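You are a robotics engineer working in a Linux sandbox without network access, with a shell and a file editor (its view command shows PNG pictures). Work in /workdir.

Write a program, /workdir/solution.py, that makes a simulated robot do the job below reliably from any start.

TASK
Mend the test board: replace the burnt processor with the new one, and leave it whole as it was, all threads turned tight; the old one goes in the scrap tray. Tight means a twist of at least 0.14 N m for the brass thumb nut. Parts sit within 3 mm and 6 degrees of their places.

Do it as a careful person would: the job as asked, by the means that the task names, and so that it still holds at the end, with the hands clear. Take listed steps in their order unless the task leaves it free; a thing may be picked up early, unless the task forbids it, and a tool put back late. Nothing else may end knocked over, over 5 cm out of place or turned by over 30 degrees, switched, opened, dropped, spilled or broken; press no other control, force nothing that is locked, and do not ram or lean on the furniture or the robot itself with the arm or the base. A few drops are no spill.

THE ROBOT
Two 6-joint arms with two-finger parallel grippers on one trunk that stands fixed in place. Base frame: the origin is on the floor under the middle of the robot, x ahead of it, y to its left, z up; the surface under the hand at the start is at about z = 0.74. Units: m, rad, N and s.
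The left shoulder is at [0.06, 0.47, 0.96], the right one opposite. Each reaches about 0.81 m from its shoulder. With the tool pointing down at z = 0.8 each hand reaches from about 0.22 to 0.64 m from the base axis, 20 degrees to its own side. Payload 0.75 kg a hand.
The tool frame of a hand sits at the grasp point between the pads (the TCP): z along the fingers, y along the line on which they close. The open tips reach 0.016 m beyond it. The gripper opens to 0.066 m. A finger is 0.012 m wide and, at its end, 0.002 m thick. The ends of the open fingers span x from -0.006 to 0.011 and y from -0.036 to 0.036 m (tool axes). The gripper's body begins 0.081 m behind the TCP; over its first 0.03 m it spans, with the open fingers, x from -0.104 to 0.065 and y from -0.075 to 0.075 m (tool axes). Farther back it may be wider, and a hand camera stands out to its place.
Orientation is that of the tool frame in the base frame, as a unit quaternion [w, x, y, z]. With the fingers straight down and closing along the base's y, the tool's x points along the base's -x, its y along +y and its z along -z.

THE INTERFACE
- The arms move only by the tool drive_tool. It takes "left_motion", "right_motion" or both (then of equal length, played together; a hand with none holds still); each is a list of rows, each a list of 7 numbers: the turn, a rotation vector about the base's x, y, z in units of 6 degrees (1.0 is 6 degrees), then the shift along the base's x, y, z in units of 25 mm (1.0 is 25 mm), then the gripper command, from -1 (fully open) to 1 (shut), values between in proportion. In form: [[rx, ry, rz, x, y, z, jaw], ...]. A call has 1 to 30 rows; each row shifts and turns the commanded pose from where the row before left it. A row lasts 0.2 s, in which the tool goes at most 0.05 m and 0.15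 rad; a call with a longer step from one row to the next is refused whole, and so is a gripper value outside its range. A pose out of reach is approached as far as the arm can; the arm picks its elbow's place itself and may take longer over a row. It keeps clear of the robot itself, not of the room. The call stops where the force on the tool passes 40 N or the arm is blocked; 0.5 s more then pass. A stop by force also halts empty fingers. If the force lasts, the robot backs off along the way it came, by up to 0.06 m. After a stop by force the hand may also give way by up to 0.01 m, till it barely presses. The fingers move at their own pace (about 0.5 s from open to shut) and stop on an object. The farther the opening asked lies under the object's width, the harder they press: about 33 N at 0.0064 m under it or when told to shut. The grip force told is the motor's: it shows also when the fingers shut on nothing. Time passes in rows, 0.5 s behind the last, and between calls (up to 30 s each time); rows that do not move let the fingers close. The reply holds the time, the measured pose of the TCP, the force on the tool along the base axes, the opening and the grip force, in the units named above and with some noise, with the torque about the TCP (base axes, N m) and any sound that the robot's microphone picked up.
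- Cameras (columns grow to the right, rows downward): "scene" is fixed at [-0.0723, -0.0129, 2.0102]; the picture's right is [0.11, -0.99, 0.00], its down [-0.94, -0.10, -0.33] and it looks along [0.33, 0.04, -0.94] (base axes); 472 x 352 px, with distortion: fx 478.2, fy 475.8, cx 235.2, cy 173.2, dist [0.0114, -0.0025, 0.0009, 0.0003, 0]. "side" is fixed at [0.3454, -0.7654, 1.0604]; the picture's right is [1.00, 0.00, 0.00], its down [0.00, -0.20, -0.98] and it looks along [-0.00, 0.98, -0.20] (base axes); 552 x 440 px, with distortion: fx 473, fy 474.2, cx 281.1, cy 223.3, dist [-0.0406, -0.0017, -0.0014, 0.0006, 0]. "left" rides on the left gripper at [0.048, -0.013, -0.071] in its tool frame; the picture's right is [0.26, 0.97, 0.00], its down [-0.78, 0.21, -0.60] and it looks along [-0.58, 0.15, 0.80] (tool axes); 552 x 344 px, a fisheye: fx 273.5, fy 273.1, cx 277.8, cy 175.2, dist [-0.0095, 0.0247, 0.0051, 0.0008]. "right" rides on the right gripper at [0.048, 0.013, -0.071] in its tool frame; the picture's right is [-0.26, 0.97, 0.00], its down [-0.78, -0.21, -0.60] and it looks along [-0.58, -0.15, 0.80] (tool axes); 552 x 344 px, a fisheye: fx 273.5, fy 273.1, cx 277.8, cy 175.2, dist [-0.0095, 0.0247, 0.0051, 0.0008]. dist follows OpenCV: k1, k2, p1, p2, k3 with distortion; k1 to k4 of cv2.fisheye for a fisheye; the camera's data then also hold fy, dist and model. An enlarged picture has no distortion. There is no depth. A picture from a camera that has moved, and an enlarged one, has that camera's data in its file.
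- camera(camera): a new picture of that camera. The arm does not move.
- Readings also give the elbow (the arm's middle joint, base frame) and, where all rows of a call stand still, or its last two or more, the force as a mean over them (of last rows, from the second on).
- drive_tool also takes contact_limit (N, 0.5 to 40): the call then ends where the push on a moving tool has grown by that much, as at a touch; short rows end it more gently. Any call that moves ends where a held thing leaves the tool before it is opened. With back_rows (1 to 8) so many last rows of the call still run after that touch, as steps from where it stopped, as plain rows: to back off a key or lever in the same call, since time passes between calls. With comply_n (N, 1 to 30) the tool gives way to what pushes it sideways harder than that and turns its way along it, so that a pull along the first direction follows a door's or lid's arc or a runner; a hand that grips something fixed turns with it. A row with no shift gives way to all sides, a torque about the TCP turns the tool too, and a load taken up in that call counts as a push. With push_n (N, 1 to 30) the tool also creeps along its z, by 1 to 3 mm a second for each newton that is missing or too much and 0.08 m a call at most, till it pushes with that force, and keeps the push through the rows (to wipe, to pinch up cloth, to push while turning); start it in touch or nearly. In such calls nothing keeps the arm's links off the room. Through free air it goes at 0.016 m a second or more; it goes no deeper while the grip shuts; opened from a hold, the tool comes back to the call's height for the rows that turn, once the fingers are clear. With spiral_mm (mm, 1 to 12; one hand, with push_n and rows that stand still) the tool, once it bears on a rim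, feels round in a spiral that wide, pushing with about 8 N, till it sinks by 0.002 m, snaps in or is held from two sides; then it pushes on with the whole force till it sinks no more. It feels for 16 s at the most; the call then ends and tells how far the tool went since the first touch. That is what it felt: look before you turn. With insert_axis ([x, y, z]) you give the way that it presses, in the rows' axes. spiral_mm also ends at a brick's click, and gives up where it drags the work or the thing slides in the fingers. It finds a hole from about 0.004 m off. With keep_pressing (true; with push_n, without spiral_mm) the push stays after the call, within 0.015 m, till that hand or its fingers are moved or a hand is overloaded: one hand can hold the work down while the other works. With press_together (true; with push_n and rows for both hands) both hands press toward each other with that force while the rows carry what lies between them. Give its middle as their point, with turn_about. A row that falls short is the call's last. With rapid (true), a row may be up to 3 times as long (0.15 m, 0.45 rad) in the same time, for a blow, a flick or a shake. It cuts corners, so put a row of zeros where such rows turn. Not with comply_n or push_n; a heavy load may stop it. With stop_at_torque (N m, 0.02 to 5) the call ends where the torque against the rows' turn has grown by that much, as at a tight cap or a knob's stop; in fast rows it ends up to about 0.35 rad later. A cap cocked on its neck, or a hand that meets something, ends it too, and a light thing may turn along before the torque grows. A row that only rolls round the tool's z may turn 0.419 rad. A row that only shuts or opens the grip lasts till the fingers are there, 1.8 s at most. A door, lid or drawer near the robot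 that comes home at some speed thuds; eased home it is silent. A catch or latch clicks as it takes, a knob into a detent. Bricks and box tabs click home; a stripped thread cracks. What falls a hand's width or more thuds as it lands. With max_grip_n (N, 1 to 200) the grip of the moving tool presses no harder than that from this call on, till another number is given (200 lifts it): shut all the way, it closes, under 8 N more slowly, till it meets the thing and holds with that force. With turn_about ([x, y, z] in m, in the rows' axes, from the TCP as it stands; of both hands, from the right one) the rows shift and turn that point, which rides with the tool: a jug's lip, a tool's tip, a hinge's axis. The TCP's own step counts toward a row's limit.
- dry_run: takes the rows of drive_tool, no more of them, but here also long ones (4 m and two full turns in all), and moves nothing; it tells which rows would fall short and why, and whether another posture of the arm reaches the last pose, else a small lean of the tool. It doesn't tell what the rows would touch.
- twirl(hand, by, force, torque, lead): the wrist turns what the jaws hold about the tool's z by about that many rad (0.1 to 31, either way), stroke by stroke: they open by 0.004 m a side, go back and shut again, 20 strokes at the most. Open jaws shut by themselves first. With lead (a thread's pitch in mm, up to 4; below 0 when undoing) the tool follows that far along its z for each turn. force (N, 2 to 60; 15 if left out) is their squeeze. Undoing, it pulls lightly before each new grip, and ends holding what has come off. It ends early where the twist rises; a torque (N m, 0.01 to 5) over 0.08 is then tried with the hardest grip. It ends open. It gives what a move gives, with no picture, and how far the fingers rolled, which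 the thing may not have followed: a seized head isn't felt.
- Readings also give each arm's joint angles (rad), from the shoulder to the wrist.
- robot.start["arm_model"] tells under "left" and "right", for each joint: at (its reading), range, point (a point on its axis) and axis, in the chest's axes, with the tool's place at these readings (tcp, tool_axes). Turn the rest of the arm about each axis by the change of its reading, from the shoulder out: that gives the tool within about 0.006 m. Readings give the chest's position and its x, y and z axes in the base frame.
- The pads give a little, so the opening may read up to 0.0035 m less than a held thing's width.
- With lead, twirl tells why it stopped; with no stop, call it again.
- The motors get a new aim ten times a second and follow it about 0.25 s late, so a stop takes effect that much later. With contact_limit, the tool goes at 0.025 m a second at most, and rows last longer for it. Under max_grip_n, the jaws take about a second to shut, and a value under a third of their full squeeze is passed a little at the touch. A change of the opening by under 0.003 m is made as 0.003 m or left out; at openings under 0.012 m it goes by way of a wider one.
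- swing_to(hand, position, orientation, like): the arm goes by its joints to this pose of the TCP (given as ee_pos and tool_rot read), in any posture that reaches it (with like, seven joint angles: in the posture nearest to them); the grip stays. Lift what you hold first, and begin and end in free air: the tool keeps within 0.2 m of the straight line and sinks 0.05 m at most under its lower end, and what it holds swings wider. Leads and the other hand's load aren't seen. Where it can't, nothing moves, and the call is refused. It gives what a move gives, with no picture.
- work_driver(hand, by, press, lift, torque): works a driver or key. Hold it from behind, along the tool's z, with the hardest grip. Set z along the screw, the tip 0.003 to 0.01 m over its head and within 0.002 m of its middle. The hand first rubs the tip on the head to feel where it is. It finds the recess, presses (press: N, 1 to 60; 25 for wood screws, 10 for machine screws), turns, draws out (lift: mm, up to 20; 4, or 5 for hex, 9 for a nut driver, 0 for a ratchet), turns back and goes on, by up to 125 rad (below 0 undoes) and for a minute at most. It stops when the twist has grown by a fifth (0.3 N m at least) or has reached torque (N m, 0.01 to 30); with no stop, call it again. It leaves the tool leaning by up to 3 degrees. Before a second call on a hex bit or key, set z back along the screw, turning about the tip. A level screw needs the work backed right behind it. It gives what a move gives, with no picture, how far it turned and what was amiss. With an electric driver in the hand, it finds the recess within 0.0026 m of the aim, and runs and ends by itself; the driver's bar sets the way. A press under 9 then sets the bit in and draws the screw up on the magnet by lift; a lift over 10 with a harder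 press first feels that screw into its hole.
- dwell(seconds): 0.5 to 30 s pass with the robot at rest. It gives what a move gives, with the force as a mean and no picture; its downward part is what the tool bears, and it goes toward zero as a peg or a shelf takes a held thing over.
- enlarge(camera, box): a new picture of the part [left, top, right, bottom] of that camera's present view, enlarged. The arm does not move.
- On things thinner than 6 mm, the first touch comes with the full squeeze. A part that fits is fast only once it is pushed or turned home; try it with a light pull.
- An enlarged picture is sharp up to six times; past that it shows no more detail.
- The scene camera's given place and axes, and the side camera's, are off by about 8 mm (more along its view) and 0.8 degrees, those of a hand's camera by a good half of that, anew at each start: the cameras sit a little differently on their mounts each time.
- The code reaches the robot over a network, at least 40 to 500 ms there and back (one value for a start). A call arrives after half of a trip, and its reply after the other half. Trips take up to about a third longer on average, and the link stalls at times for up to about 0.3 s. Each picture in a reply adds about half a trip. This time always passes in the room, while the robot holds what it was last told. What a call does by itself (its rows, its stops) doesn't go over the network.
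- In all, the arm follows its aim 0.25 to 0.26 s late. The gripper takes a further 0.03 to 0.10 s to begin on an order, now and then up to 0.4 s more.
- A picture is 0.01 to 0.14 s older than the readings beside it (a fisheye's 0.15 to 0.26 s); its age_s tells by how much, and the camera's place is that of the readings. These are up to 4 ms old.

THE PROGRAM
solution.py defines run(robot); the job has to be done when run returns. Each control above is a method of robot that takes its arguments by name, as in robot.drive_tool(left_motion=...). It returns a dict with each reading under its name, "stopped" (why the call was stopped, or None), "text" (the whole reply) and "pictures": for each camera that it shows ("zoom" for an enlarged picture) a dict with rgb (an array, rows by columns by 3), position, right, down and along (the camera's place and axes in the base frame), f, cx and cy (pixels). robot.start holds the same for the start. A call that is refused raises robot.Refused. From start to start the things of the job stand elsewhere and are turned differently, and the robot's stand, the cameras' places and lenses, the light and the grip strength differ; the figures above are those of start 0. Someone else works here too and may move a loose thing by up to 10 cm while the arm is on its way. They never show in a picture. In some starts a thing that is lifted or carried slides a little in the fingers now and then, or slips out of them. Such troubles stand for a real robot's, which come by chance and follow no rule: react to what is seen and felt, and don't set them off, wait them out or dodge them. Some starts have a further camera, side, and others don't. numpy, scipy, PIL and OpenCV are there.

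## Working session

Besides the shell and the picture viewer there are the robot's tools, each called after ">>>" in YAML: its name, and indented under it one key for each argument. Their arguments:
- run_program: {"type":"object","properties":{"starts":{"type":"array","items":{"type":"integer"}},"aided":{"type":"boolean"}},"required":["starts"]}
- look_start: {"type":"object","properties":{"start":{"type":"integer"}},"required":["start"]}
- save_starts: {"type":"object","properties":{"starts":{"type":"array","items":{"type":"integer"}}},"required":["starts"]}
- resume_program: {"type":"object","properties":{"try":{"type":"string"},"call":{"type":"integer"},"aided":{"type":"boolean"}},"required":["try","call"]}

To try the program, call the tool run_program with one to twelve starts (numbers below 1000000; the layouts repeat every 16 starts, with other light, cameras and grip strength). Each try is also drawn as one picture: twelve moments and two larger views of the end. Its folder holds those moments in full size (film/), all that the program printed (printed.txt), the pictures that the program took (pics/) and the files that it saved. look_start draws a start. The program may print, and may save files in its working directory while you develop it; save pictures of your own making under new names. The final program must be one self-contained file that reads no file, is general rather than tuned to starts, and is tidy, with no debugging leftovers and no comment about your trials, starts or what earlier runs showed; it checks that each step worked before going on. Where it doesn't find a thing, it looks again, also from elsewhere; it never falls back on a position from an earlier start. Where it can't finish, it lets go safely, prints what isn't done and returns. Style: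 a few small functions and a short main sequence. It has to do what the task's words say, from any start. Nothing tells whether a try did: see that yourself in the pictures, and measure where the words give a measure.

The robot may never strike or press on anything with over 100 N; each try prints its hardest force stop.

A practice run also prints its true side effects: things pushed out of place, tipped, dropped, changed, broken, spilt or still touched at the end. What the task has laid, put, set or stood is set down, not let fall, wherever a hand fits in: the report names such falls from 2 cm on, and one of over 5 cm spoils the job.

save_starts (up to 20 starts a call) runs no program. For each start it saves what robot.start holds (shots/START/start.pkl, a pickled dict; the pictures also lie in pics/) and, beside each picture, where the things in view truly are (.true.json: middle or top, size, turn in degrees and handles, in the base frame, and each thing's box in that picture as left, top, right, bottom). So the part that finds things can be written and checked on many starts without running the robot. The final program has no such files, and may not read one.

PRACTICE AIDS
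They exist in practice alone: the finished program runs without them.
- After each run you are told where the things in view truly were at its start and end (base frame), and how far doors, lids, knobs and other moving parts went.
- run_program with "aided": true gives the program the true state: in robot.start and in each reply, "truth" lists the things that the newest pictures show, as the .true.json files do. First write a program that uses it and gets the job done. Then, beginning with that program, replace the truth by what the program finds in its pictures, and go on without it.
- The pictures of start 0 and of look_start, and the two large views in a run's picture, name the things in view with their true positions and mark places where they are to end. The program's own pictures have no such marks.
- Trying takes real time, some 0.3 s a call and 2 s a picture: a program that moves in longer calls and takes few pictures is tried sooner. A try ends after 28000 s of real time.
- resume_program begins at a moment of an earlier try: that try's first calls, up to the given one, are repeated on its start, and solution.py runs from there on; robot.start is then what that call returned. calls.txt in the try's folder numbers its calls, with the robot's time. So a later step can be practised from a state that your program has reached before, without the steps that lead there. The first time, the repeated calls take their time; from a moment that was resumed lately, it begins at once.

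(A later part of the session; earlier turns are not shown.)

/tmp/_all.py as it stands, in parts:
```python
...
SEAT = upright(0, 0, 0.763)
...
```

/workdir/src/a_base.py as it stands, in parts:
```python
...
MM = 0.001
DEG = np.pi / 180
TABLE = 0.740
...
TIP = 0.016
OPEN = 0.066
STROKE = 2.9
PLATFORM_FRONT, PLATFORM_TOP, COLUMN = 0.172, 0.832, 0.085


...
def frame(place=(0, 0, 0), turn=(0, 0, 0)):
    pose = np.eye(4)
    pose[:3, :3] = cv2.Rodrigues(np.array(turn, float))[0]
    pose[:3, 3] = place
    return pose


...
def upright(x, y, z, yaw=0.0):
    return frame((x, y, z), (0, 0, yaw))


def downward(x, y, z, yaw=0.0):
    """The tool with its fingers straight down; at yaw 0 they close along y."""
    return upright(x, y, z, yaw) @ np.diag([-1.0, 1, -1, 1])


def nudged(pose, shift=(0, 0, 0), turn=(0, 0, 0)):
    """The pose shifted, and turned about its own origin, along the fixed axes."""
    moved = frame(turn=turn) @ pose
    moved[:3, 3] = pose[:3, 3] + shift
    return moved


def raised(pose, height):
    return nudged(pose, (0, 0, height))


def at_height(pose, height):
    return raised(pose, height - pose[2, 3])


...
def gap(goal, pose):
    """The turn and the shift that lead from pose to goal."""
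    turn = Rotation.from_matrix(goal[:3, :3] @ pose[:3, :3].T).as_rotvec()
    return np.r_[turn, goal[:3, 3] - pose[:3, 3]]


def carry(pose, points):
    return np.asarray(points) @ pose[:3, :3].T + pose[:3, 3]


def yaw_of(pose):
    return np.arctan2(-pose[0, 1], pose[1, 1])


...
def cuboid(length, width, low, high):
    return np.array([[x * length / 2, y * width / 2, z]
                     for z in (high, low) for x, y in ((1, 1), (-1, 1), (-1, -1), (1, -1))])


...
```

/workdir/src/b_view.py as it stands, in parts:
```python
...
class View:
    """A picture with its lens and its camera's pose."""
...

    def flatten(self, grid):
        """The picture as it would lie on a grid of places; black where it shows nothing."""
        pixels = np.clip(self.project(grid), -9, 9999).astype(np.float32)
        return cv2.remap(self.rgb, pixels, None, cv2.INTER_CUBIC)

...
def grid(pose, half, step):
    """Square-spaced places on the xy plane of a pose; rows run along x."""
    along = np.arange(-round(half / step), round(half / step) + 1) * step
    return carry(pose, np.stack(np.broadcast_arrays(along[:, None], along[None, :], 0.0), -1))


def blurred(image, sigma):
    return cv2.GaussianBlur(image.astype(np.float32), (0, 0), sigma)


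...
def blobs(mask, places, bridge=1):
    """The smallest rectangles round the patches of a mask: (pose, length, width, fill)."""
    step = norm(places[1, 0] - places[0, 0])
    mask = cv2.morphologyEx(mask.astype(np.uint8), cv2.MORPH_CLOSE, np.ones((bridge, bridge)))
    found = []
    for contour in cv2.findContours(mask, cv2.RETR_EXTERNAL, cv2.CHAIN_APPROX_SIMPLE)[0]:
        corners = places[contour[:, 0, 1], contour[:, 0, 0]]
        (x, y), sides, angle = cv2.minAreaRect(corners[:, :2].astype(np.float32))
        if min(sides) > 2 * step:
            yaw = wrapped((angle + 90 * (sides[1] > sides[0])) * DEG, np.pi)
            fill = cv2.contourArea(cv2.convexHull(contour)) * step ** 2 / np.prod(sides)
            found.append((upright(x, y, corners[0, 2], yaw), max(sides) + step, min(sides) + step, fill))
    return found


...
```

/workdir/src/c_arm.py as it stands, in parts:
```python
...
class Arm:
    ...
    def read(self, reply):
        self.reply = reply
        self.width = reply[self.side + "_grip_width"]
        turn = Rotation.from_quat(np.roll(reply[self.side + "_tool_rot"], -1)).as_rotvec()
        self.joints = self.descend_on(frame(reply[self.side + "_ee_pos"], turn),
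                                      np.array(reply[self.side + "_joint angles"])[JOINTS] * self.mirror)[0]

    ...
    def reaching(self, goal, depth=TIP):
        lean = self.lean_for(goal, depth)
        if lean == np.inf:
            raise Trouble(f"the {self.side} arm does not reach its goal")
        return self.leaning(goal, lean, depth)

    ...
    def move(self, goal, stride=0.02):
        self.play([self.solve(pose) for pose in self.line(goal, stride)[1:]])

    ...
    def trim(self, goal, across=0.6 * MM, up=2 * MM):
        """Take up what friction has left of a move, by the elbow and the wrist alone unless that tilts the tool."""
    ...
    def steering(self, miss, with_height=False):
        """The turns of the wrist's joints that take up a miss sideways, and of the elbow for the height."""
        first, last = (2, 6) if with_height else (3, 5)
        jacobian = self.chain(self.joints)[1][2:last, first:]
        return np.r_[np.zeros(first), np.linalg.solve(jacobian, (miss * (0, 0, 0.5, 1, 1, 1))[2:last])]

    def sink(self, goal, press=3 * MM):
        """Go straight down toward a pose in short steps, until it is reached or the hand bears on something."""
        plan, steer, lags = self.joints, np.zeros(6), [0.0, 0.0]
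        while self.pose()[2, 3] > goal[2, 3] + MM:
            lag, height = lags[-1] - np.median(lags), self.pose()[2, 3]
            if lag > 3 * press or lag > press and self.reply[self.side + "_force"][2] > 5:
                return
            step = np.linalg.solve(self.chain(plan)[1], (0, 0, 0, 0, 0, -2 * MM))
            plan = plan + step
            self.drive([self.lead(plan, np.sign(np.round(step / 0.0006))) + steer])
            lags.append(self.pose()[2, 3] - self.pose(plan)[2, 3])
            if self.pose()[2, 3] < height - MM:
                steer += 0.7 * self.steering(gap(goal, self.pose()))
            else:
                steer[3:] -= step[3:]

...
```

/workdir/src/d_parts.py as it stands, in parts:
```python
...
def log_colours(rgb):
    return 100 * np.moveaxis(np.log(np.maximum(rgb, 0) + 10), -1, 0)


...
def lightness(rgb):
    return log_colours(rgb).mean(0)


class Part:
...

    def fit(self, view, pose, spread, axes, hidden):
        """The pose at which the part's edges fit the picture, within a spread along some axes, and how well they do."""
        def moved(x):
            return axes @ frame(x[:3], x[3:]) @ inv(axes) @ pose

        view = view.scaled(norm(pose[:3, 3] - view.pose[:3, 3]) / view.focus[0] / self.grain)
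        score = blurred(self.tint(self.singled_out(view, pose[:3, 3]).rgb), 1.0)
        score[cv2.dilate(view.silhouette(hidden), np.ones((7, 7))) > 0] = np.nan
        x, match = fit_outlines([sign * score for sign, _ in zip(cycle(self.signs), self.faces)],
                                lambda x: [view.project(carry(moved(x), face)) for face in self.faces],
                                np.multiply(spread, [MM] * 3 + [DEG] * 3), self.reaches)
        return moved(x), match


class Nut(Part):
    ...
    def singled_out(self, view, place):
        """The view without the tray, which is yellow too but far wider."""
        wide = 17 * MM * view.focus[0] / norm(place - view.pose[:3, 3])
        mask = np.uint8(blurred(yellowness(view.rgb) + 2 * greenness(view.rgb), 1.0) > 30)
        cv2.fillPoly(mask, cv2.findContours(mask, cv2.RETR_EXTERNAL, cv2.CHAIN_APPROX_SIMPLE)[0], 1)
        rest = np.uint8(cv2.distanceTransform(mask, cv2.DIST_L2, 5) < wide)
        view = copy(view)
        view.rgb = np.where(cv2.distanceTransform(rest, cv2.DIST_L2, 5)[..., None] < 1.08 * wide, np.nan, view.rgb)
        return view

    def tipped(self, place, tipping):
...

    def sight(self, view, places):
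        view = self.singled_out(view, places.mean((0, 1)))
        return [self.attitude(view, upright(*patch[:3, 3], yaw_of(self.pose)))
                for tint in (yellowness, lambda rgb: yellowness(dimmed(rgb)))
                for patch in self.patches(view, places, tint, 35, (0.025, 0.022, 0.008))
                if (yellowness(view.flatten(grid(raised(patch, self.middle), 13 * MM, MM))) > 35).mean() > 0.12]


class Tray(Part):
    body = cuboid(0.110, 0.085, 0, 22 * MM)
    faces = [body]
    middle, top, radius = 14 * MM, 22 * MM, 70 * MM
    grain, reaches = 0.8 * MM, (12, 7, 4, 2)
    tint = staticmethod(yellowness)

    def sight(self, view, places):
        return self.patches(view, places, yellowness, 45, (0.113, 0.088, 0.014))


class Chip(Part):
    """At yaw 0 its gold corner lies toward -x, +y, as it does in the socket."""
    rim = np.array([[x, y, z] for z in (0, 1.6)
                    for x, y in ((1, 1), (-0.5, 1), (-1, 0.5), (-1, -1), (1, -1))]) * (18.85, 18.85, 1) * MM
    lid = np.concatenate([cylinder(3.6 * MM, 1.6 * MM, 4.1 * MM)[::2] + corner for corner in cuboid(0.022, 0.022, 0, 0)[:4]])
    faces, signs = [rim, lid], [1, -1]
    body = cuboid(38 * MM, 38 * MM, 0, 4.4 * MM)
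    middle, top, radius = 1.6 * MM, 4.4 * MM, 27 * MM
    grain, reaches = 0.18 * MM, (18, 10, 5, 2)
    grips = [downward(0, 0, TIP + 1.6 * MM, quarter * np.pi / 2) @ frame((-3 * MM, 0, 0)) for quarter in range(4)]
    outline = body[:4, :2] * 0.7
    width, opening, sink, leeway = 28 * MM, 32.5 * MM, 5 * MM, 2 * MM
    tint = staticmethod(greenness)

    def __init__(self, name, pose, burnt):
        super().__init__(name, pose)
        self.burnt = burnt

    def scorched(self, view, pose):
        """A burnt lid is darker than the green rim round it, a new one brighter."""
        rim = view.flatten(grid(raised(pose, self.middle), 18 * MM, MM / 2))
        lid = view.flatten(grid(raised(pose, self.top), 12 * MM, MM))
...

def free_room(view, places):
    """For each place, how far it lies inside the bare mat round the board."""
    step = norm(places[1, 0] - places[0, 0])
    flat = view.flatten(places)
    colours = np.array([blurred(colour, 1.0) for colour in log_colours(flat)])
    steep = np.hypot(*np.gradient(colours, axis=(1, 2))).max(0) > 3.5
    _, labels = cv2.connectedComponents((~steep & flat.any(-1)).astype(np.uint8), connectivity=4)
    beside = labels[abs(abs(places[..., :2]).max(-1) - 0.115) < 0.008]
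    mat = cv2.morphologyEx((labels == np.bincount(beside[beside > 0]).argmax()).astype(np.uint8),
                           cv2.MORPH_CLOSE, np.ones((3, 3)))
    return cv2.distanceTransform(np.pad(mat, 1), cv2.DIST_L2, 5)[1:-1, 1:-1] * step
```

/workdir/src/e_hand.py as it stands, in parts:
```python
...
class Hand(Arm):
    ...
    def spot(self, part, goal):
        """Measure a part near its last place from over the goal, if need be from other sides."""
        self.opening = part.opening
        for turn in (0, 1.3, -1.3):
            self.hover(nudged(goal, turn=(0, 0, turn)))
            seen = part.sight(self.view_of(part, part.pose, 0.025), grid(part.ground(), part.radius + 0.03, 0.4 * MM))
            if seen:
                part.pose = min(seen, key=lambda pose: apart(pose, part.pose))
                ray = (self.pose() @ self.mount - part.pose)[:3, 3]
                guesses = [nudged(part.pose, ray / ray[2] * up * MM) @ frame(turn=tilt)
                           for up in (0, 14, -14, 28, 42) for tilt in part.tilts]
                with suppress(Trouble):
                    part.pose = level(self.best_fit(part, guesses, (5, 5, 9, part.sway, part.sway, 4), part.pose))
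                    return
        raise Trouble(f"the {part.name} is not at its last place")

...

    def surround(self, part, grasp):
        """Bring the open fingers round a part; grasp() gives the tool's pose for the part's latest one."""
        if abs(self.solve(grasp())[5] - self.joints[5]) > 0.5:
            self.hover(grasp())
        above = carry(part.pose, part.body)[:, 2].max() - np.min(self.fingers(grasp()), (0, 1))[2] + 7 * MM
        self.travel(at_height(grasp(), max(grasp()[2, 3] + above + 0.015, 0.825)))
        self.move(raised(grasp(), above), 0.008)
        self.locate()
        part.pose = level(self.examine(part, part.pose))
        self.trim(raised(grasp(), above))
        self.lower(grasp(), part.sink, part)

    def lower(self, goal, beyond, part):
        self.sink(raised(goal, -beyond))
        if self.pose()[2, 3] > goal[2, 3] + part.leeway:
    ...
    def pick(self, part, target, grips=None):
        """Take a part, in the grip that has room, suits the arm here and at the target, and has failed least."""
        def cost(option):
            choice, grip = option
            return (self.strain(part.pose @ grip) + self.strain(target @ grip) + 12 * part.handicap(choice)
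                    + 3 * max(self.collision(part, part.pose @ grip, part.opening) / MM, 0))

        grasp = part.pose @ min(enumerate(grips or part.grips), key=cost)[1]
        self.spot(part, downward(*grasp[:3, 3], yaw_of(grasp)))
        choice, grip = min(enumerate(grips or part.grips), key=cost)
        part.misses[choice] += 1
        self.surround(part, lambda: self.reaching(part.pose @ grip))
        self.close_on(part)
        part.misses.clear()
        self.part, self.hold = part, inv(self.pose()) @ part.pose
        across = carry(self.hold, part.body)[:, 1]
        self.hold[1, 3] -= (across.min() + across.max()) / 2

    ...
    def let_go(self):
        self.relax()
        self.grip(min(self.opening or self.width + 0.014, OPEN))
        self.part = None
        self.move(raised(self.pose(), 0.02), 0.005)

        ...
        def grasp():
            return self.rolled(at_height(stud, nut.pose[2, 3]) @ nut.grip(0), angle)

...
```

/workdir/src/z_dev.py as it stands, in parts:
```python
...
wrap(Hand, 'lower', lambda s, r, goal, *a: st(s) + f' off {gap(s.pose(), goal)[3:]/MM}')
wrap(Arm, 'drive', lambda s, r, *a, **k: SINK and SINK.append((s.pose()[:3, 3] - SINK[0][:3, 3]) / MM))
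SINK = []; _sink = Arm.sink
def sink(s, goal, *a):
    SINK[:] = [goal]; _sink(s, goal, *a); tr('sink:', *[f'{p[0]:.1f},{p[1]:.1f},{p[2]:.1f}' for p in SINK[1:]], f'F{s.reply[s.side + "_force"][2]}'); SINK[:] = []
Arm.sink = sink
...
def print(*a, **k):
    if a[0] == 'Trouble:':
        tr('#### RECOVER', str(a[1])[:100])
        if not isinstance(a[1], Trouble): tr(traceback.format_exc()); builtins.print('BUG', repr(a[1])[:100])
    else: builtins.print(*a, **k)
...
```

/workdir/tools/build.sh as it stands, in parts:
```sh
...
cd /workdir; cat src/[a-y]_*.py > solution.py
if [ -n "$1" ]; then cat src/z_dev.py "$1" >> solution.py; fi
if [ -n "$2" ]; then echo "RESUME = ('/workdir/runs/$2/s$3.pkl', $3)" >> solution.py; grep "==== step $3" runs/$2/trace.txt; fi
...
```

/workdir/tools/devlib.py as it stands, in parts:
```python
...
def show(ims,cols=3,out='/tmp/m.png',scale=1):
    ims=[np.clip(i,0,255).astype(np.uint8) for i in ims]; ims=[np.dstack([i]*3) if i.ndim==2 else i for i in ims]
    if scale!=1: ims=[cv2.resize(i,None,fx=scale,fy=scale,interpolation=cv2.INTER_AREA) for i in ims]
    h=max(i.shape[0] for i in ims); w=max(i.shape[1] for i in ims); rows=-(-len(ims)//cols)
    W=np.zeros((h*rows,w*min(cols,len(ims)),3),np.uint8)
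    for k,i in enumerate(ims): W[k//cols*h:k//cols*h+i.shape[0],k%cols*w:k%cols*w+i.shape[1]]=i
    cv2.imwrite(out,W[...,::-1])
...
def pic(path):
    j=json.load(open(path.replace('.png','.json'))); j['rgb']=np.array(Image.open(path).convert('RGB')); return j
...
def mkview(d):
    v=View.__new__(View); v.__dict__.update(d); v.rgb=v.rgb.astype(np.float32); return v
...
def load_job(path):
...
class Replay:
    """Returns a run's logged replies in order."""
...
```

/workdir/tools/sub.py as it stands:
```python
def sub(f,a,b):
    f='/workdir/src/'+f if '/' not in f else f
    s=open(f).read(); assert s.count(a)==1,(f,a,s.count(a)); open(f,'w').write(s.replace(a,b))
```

View /tmp/m.png

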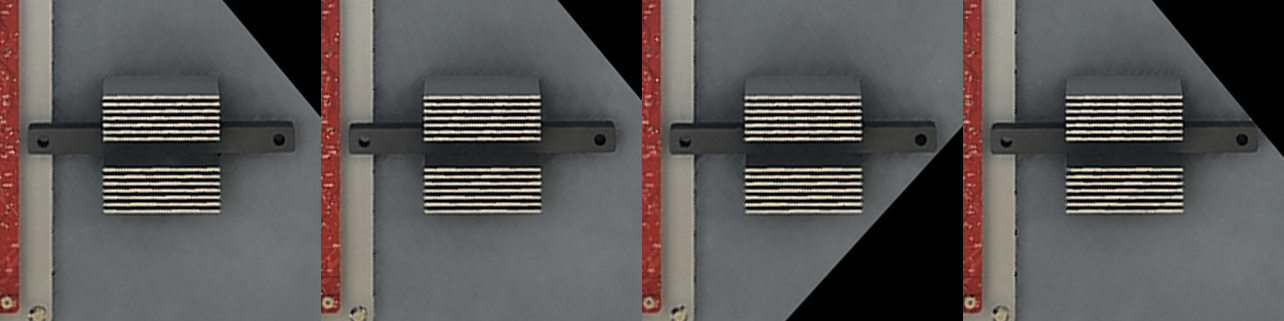

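```bash
cd /workdir && cat > /tmp/e.py <<'EOF'
exec(open('/workdir/tools/sub.py').read())
sub('a_base.py', '''STROKE = 2.9
''', '''STROKE = 2.9
UP = np.array([0.0, 0, 1])
''')
sub('a_base.py', '''def raised(pose, height):
    return nudged(pose, (0, 0, height))


def at_height(pose, height):
    return raised(pose, height - pose[2, 3])
''', '''def raised(pose, height, way=UP):
    return nudged(pose, way / way[2] * height)


def at_height(pose, height, way=UP):
    return raised(pose, height - pose[2, 3], way)
''')
sub('c_arm.py', '''    def sink(self, goal, press=3 * MM):
        """Go straight down toward''', '''    def sink(self, goal, way=UP, press=3 * MM):
        """Go down along a line toward''')
sub('c_arm.py', '''(0, 0, 0, 0, 0, -2 * MM))''', '''np.r_[0, 0, 0, -2 * MM * way / way[2]])''')
sub('c_arm.py', '''self.steering(gap(goal, self.pose()))
            else''', '''self.steering(gap(at_height(goal, self.pose()[2, 3], way), self.pose()))
            else''')
sub('e_hand.py', '''    def surround(self, part, grasp):''', '''    def surround(self, part, grasp, way=UP):''')
sub('e_hand.py', '''0.825)))
        self.move(raised(grasp(), above), 0.008)''', '''0.825), way))
        self.move(raised(grasp(), above, way), 0.008)''')
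sub('e_hand.py', '''        self.trim(raised(grasp(), above))
        self.lower(grasp(), part.sink, part)

    def lower(self, goal, beyond, part):
        self.sink(raised(goal, -beyond))''', '''        self.trim(raised(grasp(), above, way))
        self.lower(grasp(), part.sink, part, way)

    def lower(self, goal, beyond, part, way=UP):
        self.sink(raised(goal, -beyond, way), way)''')
sub('e_hand.py', '''        self.surround(part, lambda: self.reaching(part.pose @ grip))''', '''        self.surround(part, lambda: self.reaching(part.pose @ grip), (part.pose @ grip)[:3, 2])''')
sub('e_hand.py', '''        self.move(raised(self.pose(), 0.02), 0.005)''', '''        self.move(raised(self.pose(), 0.02, self.pose()[:3, 2]), 0.005)''')
sub('e_hand.py', '''nudged(part.pose, ray / ray[2] * up * MM) @''', '''raised(part.pose, up * MM, ray) @''')
sub('z_dev.py', '''SINK.append((s.pose()[:3, 3] - SINK[0][:3, 3]) / MM))''', '''SINK.append((s.pose()[:3, 3] - at_height(SINK[0], s.pose()[2, 3], WAY[0])[:3, 3] * (1, 1, 0) - SINK[0][:3, 3] * (0, 0, 1)) / MM)); WAY = [UP]''')
sub('z_dev.py', '''    SINK[:] = [goal];''', '''    WAY[0] = a[0] if a else UP; SINK[:] = [goal];''')

# fingers are blanked in the view itself
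sub('b_view.py', '''    def flatten(self''', '''    def without(self, mask):
        view = copy(self)
        view.rgb = np.where(mask[..., None], np.float32(np.nan), self.rgb)
        return view

    def flatten(self''')
sub('d_parts.py', '''        view = copy(view)
        view.rgb = np.where(cv2.distanceTransform(rest, cv2.DIST_L2, 5)[..., None] < 1.08 * wide, np.nan, view.rgb)
        return view
''', '''        return view.without(cv2.distanceTransform(rest, cv2.DIST_L2, 5) < 1.08 * wide)
''')
s=open('/workdir/src/d_parts.py').read()
a=s.index('    def sight(self, view, places):\n        """Look for the fins'); b=s.index('def free_room')
s=s[:a]+'''    def sight(self, view, places):
        """Look for the fins at its last height, then as much higher and lower as changes their size in the view."""
        step, best = 0.05 * (view.pose[2, 3] - 0.78), (0, None)
        for up in sorted(np.arange(-6, 7) * step, key=abs):
            if best[0] < 0.6 and TABLE - step < places[0, 0, 2] + up < 0.79 and abs(up) < 0.045:
                light, size = lightness(view.flatten(places + (0, 0, up + self.top))), spacing(places)
                ridges = np.clip(blurred(light, 0.3 * MM / size) - blurred(light, 1.4 * MM / size), -15, 15)
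                grain = np.indices(light.shape).sum(0) % 2
                best = max(best, self.match(ridges + grain, places + (0, 0, up), 42 * MM, cv2.TM_CCOEFF_NORMED),
                           key=lambda match: match[0])
        return [best[1]] if best[0] > 0.3 else []

    def pattern(self, x, y):
        return np.cos((x - 7.7) * 2 * np.pi / 3.44) * (x > 5) * (x < 31) * (y < 29)


class Bar(Part):
    """It is taken by an end, as the fingers do not fit into the block's slot."""
    body = cuboid(13 * MM, 136 * MM, 0, 9 * MM)
    faces = [body]
    middle, top, radius = 5 * MM, 9 * MM, 69 * MM
    grain, reaches, least_match = 0.35 * MM, (12, 7, 4, 2), 0.25
    grips = [upright(0, 0, 0, turn) @ downward(0, -0.05, TIP + 2 * MM, np.pi / 2) for turn in (0, np.pi)]
    outline = body[:4, :2]
    width, opening = 11 * MM, 32 * MM
    tilts = [(0, 0, 0), (0.2, 0, 0), (-0.2, 0, 0)]

    def tint(self, rgb):
        return -log_colours(rgb).max(0)

    def sight(self, view, places):
        places = grid(frame(places.mean((0, 1))), 0.2, MM)
        flat = view.flatten(places + (0, 0, self.middle))
        dark, seen = self.tint(flat), flat.max(-1) > 0
        black = np.where(seen, np.clip((dark - np.median(dark[seen])) / 50, 0, 1), 0.3)
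        likeness, pose = self.match(black, places, 78 * MM, cv2.TM_CCORR)
        self.likeness = likeness
        return [pose] if likeness > 0.5 else []

    def pattern(self, x, y):
        inside, beside, beyond = (x < 6) * (y < 68), (x > 9) * (x < 14) * (y < 68), (x < 6) * (y > 68) * (y < 76)
        return inside / inside.sum() - 0.7 * beside / beside.sum() - 0.3 * beyond / beyond.sum()


'''+s[b:]
open('/workdir/src/d_parts.py','w').write(s)
sub('d_parts.py', '''    def fit(self, view, pose, spread''', '''    def match(self, image, places, half, method):
        """The best match of its pattern in a flattened image, at any yaw, and the pose that goes with it."""
        best, window = (0, None), grid(np.eye(4), half, spacing(places))
        for yaw in yaw_of(self.pose) + np.arange(-90, 90, 1.5) * DEG:
            x, y, _ = np.moveaxis(abs(carry(upright(0, 0, 0, -yaw), window)), -1, 0) / MM
            scores = cv2.matchTemplate(np.float32(image), np.float32(self.pattern(x, y)), method)
            _, top, _, (col, row) = cv2.minMaxLoc(scores)
            if top > best[0]:
                best = (top, upright(*places[row + len(x) // 2, col + len(x) // 2], yaw))
        return best

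    def fit(self, view, pose, spread''')
sub('d_parts.py', '''    step = norm(places[1, 0] - places[0, 0])
    flat = view''', '''    flat = view''')
sub('d_parts.py', '''[1:-1, 1:-1] * step''', '''[1:-1, 1:-1] * spacing(places)''')
sub('b_view.py', '''    step = norm(places[1, 0] - places[0, 0])
''', '''    step = spacing(places)
''')
sub('b_view.py', '''def blurred(''', '''def spacing(places):
    return norm(places[1, 0] - places[0, 0])


def blurred(''')
EOF
python3 /tmp/e.py; cat > /tmp/t.py <<'EOF'
exec(open('/workdir/tools/devlib.py').read())
import sys
# bar sight on all scene zooms of some runs
res=[]
for run in sorted(glob.glob('runs/051_start*'))+sorted(glob.glob('runs/050_start3*')):
    run=run.split('/')[1]; job=load_job(f'runs/{run}/s1.pkl'); r=Replay(run,0)
    org=pickle.load(open(f'runs/{run}/log.pkl','rb'))
    class U(pickle.Unpickler):
        def persistent_load(s,i): return None
    O=np.array(U(open(f'runs/{run}/s1.pkl','rb')).load()['origin'])
    ns=[n for n in r.files if r.by[n][1]=='enlarge' and r.by[n][2]['camera']=='scene' and n>300]
    for n in ns[::max(1,len(ns)//7)]:
        v=View(pic(r.files[n]),job.bench.gain); v.pose=job.bench.shift@v.pose
        if v.focus[0]<1200: continue
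        ray=v.pose[:3,:3]@np.r_[(np.array(v.rgb.shape[1::-1])/2-v.centre)/v.focus,1]; c=v.pose[:3,3]+ray*(TABLE-v.pose[2,3])/ray[2]
        T=[t for t in r.by[n][3].get('truth',[]) if t['name']=='black clamp bar']
        z=T[0]['centre'][2]-.0045 if T else TABLE
        b=job.bar; s=b.sight(v,grid(upright(c[0],c[1],z),.14,.002))
        tt=(np.array(T[0]['centre'])-O)[:2]/MM if T else None
        print(run[4:],n,c[:2].round(2),f'{b.likeness:.2f}',s and (s[0][:2,3]/MM-(tt if T else 0)).round(1), 'T',tt is not None and tt.round(0), T and T[0]['tilt'])
EOF
python3 /tmp/t.py | cut -c1-100
```

```text
start32 314 [-0. -0.] 0.74 [-76.9   1.7] T [0. 0.] 1
start32 364 [-0. -0.] 0.72 [ -68.9 -194.3] T [  0. 194.] 0
start32 413 [-0.18 -0.18] 0.31 [] T [  0. 194.] 0
start32 468 [-0.18 -0.18] 0.31 [] T [  0. 194.] 0
start32 502 [ 0.02 -0.2 ] 0.37 [] T [  0. 194.] 0
start32 566 [-0.15 -0.1 ] 0.71 [ -69.  -194.9] T [  0. 194.] 0
start32 699 [-0.13  0.12] 0.74 [-76.8   2. ] T [ 0. -1.] 0
start32 859 [-0.09 -0.13] 0.57 [-76.8 -10.9] T [ 0. -1.] 1
```

```bash
cd /workdir && cat > /tmp/bardata.py <<'EOF'
exec(open('/workdir/tools/devlib.py').read())
D=[]
for run in sorted(glob.glob('runs/051_start*'))+sorted(glob.glob('runs/050_start*'))+sorted(glob.glob('runs/046_start*')):
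    run=run.split('/')[1]; job=load_job(f'runs/{run}/s1.pkl'); r=Replay(run,0)
    class U(pickle.Unpickler):
        def persistent_load(s,i): return None
    O=np.array(U(open(f'runs/{run}/s1.pkl','rb')).load()['origin']); O[2]=0; last=[]
    for n in [n for n in r.files if r.by[n][1]=='enlarge' and r.by[n][2]['camera']=='scene' and n>200]:
        v=View(pic(r.files[n]),job.bench.gain); v.pose=job.bench.shift@v.pose
        if v.focus[0]<700: continue
        ray=v.pose[:3,:3]@np.r_[(np.array(v.rgb.shape[1::-1])/2-v.centre)/v.focus,1]; c=v.pose[:3,3]+ray*(TABLE-v.pose[2,3])/ray[2]
        T=[t for t in r.by[n][3].get('truth',[]) if t['name']=='black clamp bar']
        t=np.array(T[0]['centre'])-O if T else None
        key=np.r_[c[:2],t[:2] if T else (9,9)]
        if any(norm(key-k)<.05 for k in last): continue
        last.append(key); D.append(dict(run=run[4:],n=n,view={**v.__dict__,'rgb':v.rgb.clip(0,255).astype(np.uint8)},c=c,t=t,T=T))
pickle.dump(D,open('/tmp/bars.pkl','wb')); print(len(D))
EOF
python3 /tmp/bardata.py; cat > /tmp/t.py <<'EOF'
exec(open('/workdir/tools/devlib.py').read())
D=pickle.load(open('/tmp/bars.pkl','rb')); b=Bar('b',SEAT); ims=[]; seen=set()
for d in D:
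    if d['t'] is None or norm((d['t']-d['c'])[:2])>.08: continue
    k=(d['run'],round(d['t'][1]/.05))
    if k in seen: continue
    seen.add(k); v=mkview(d['view']); pl=grid(upright(*d['t']),.1,.001); flat=v.flatten(pl)
    dark=b.tint(flat); ok=flat.max(-1)>0
    ims.append(np.vstack([flat,np.dstack([255*np.clip((dark - np.median(dark[ok])) / 50, 0, 1)]*3)]))
show(ims[::3][:14],7)
EOF
python3 /tmp/t.py
```

```text
215
```

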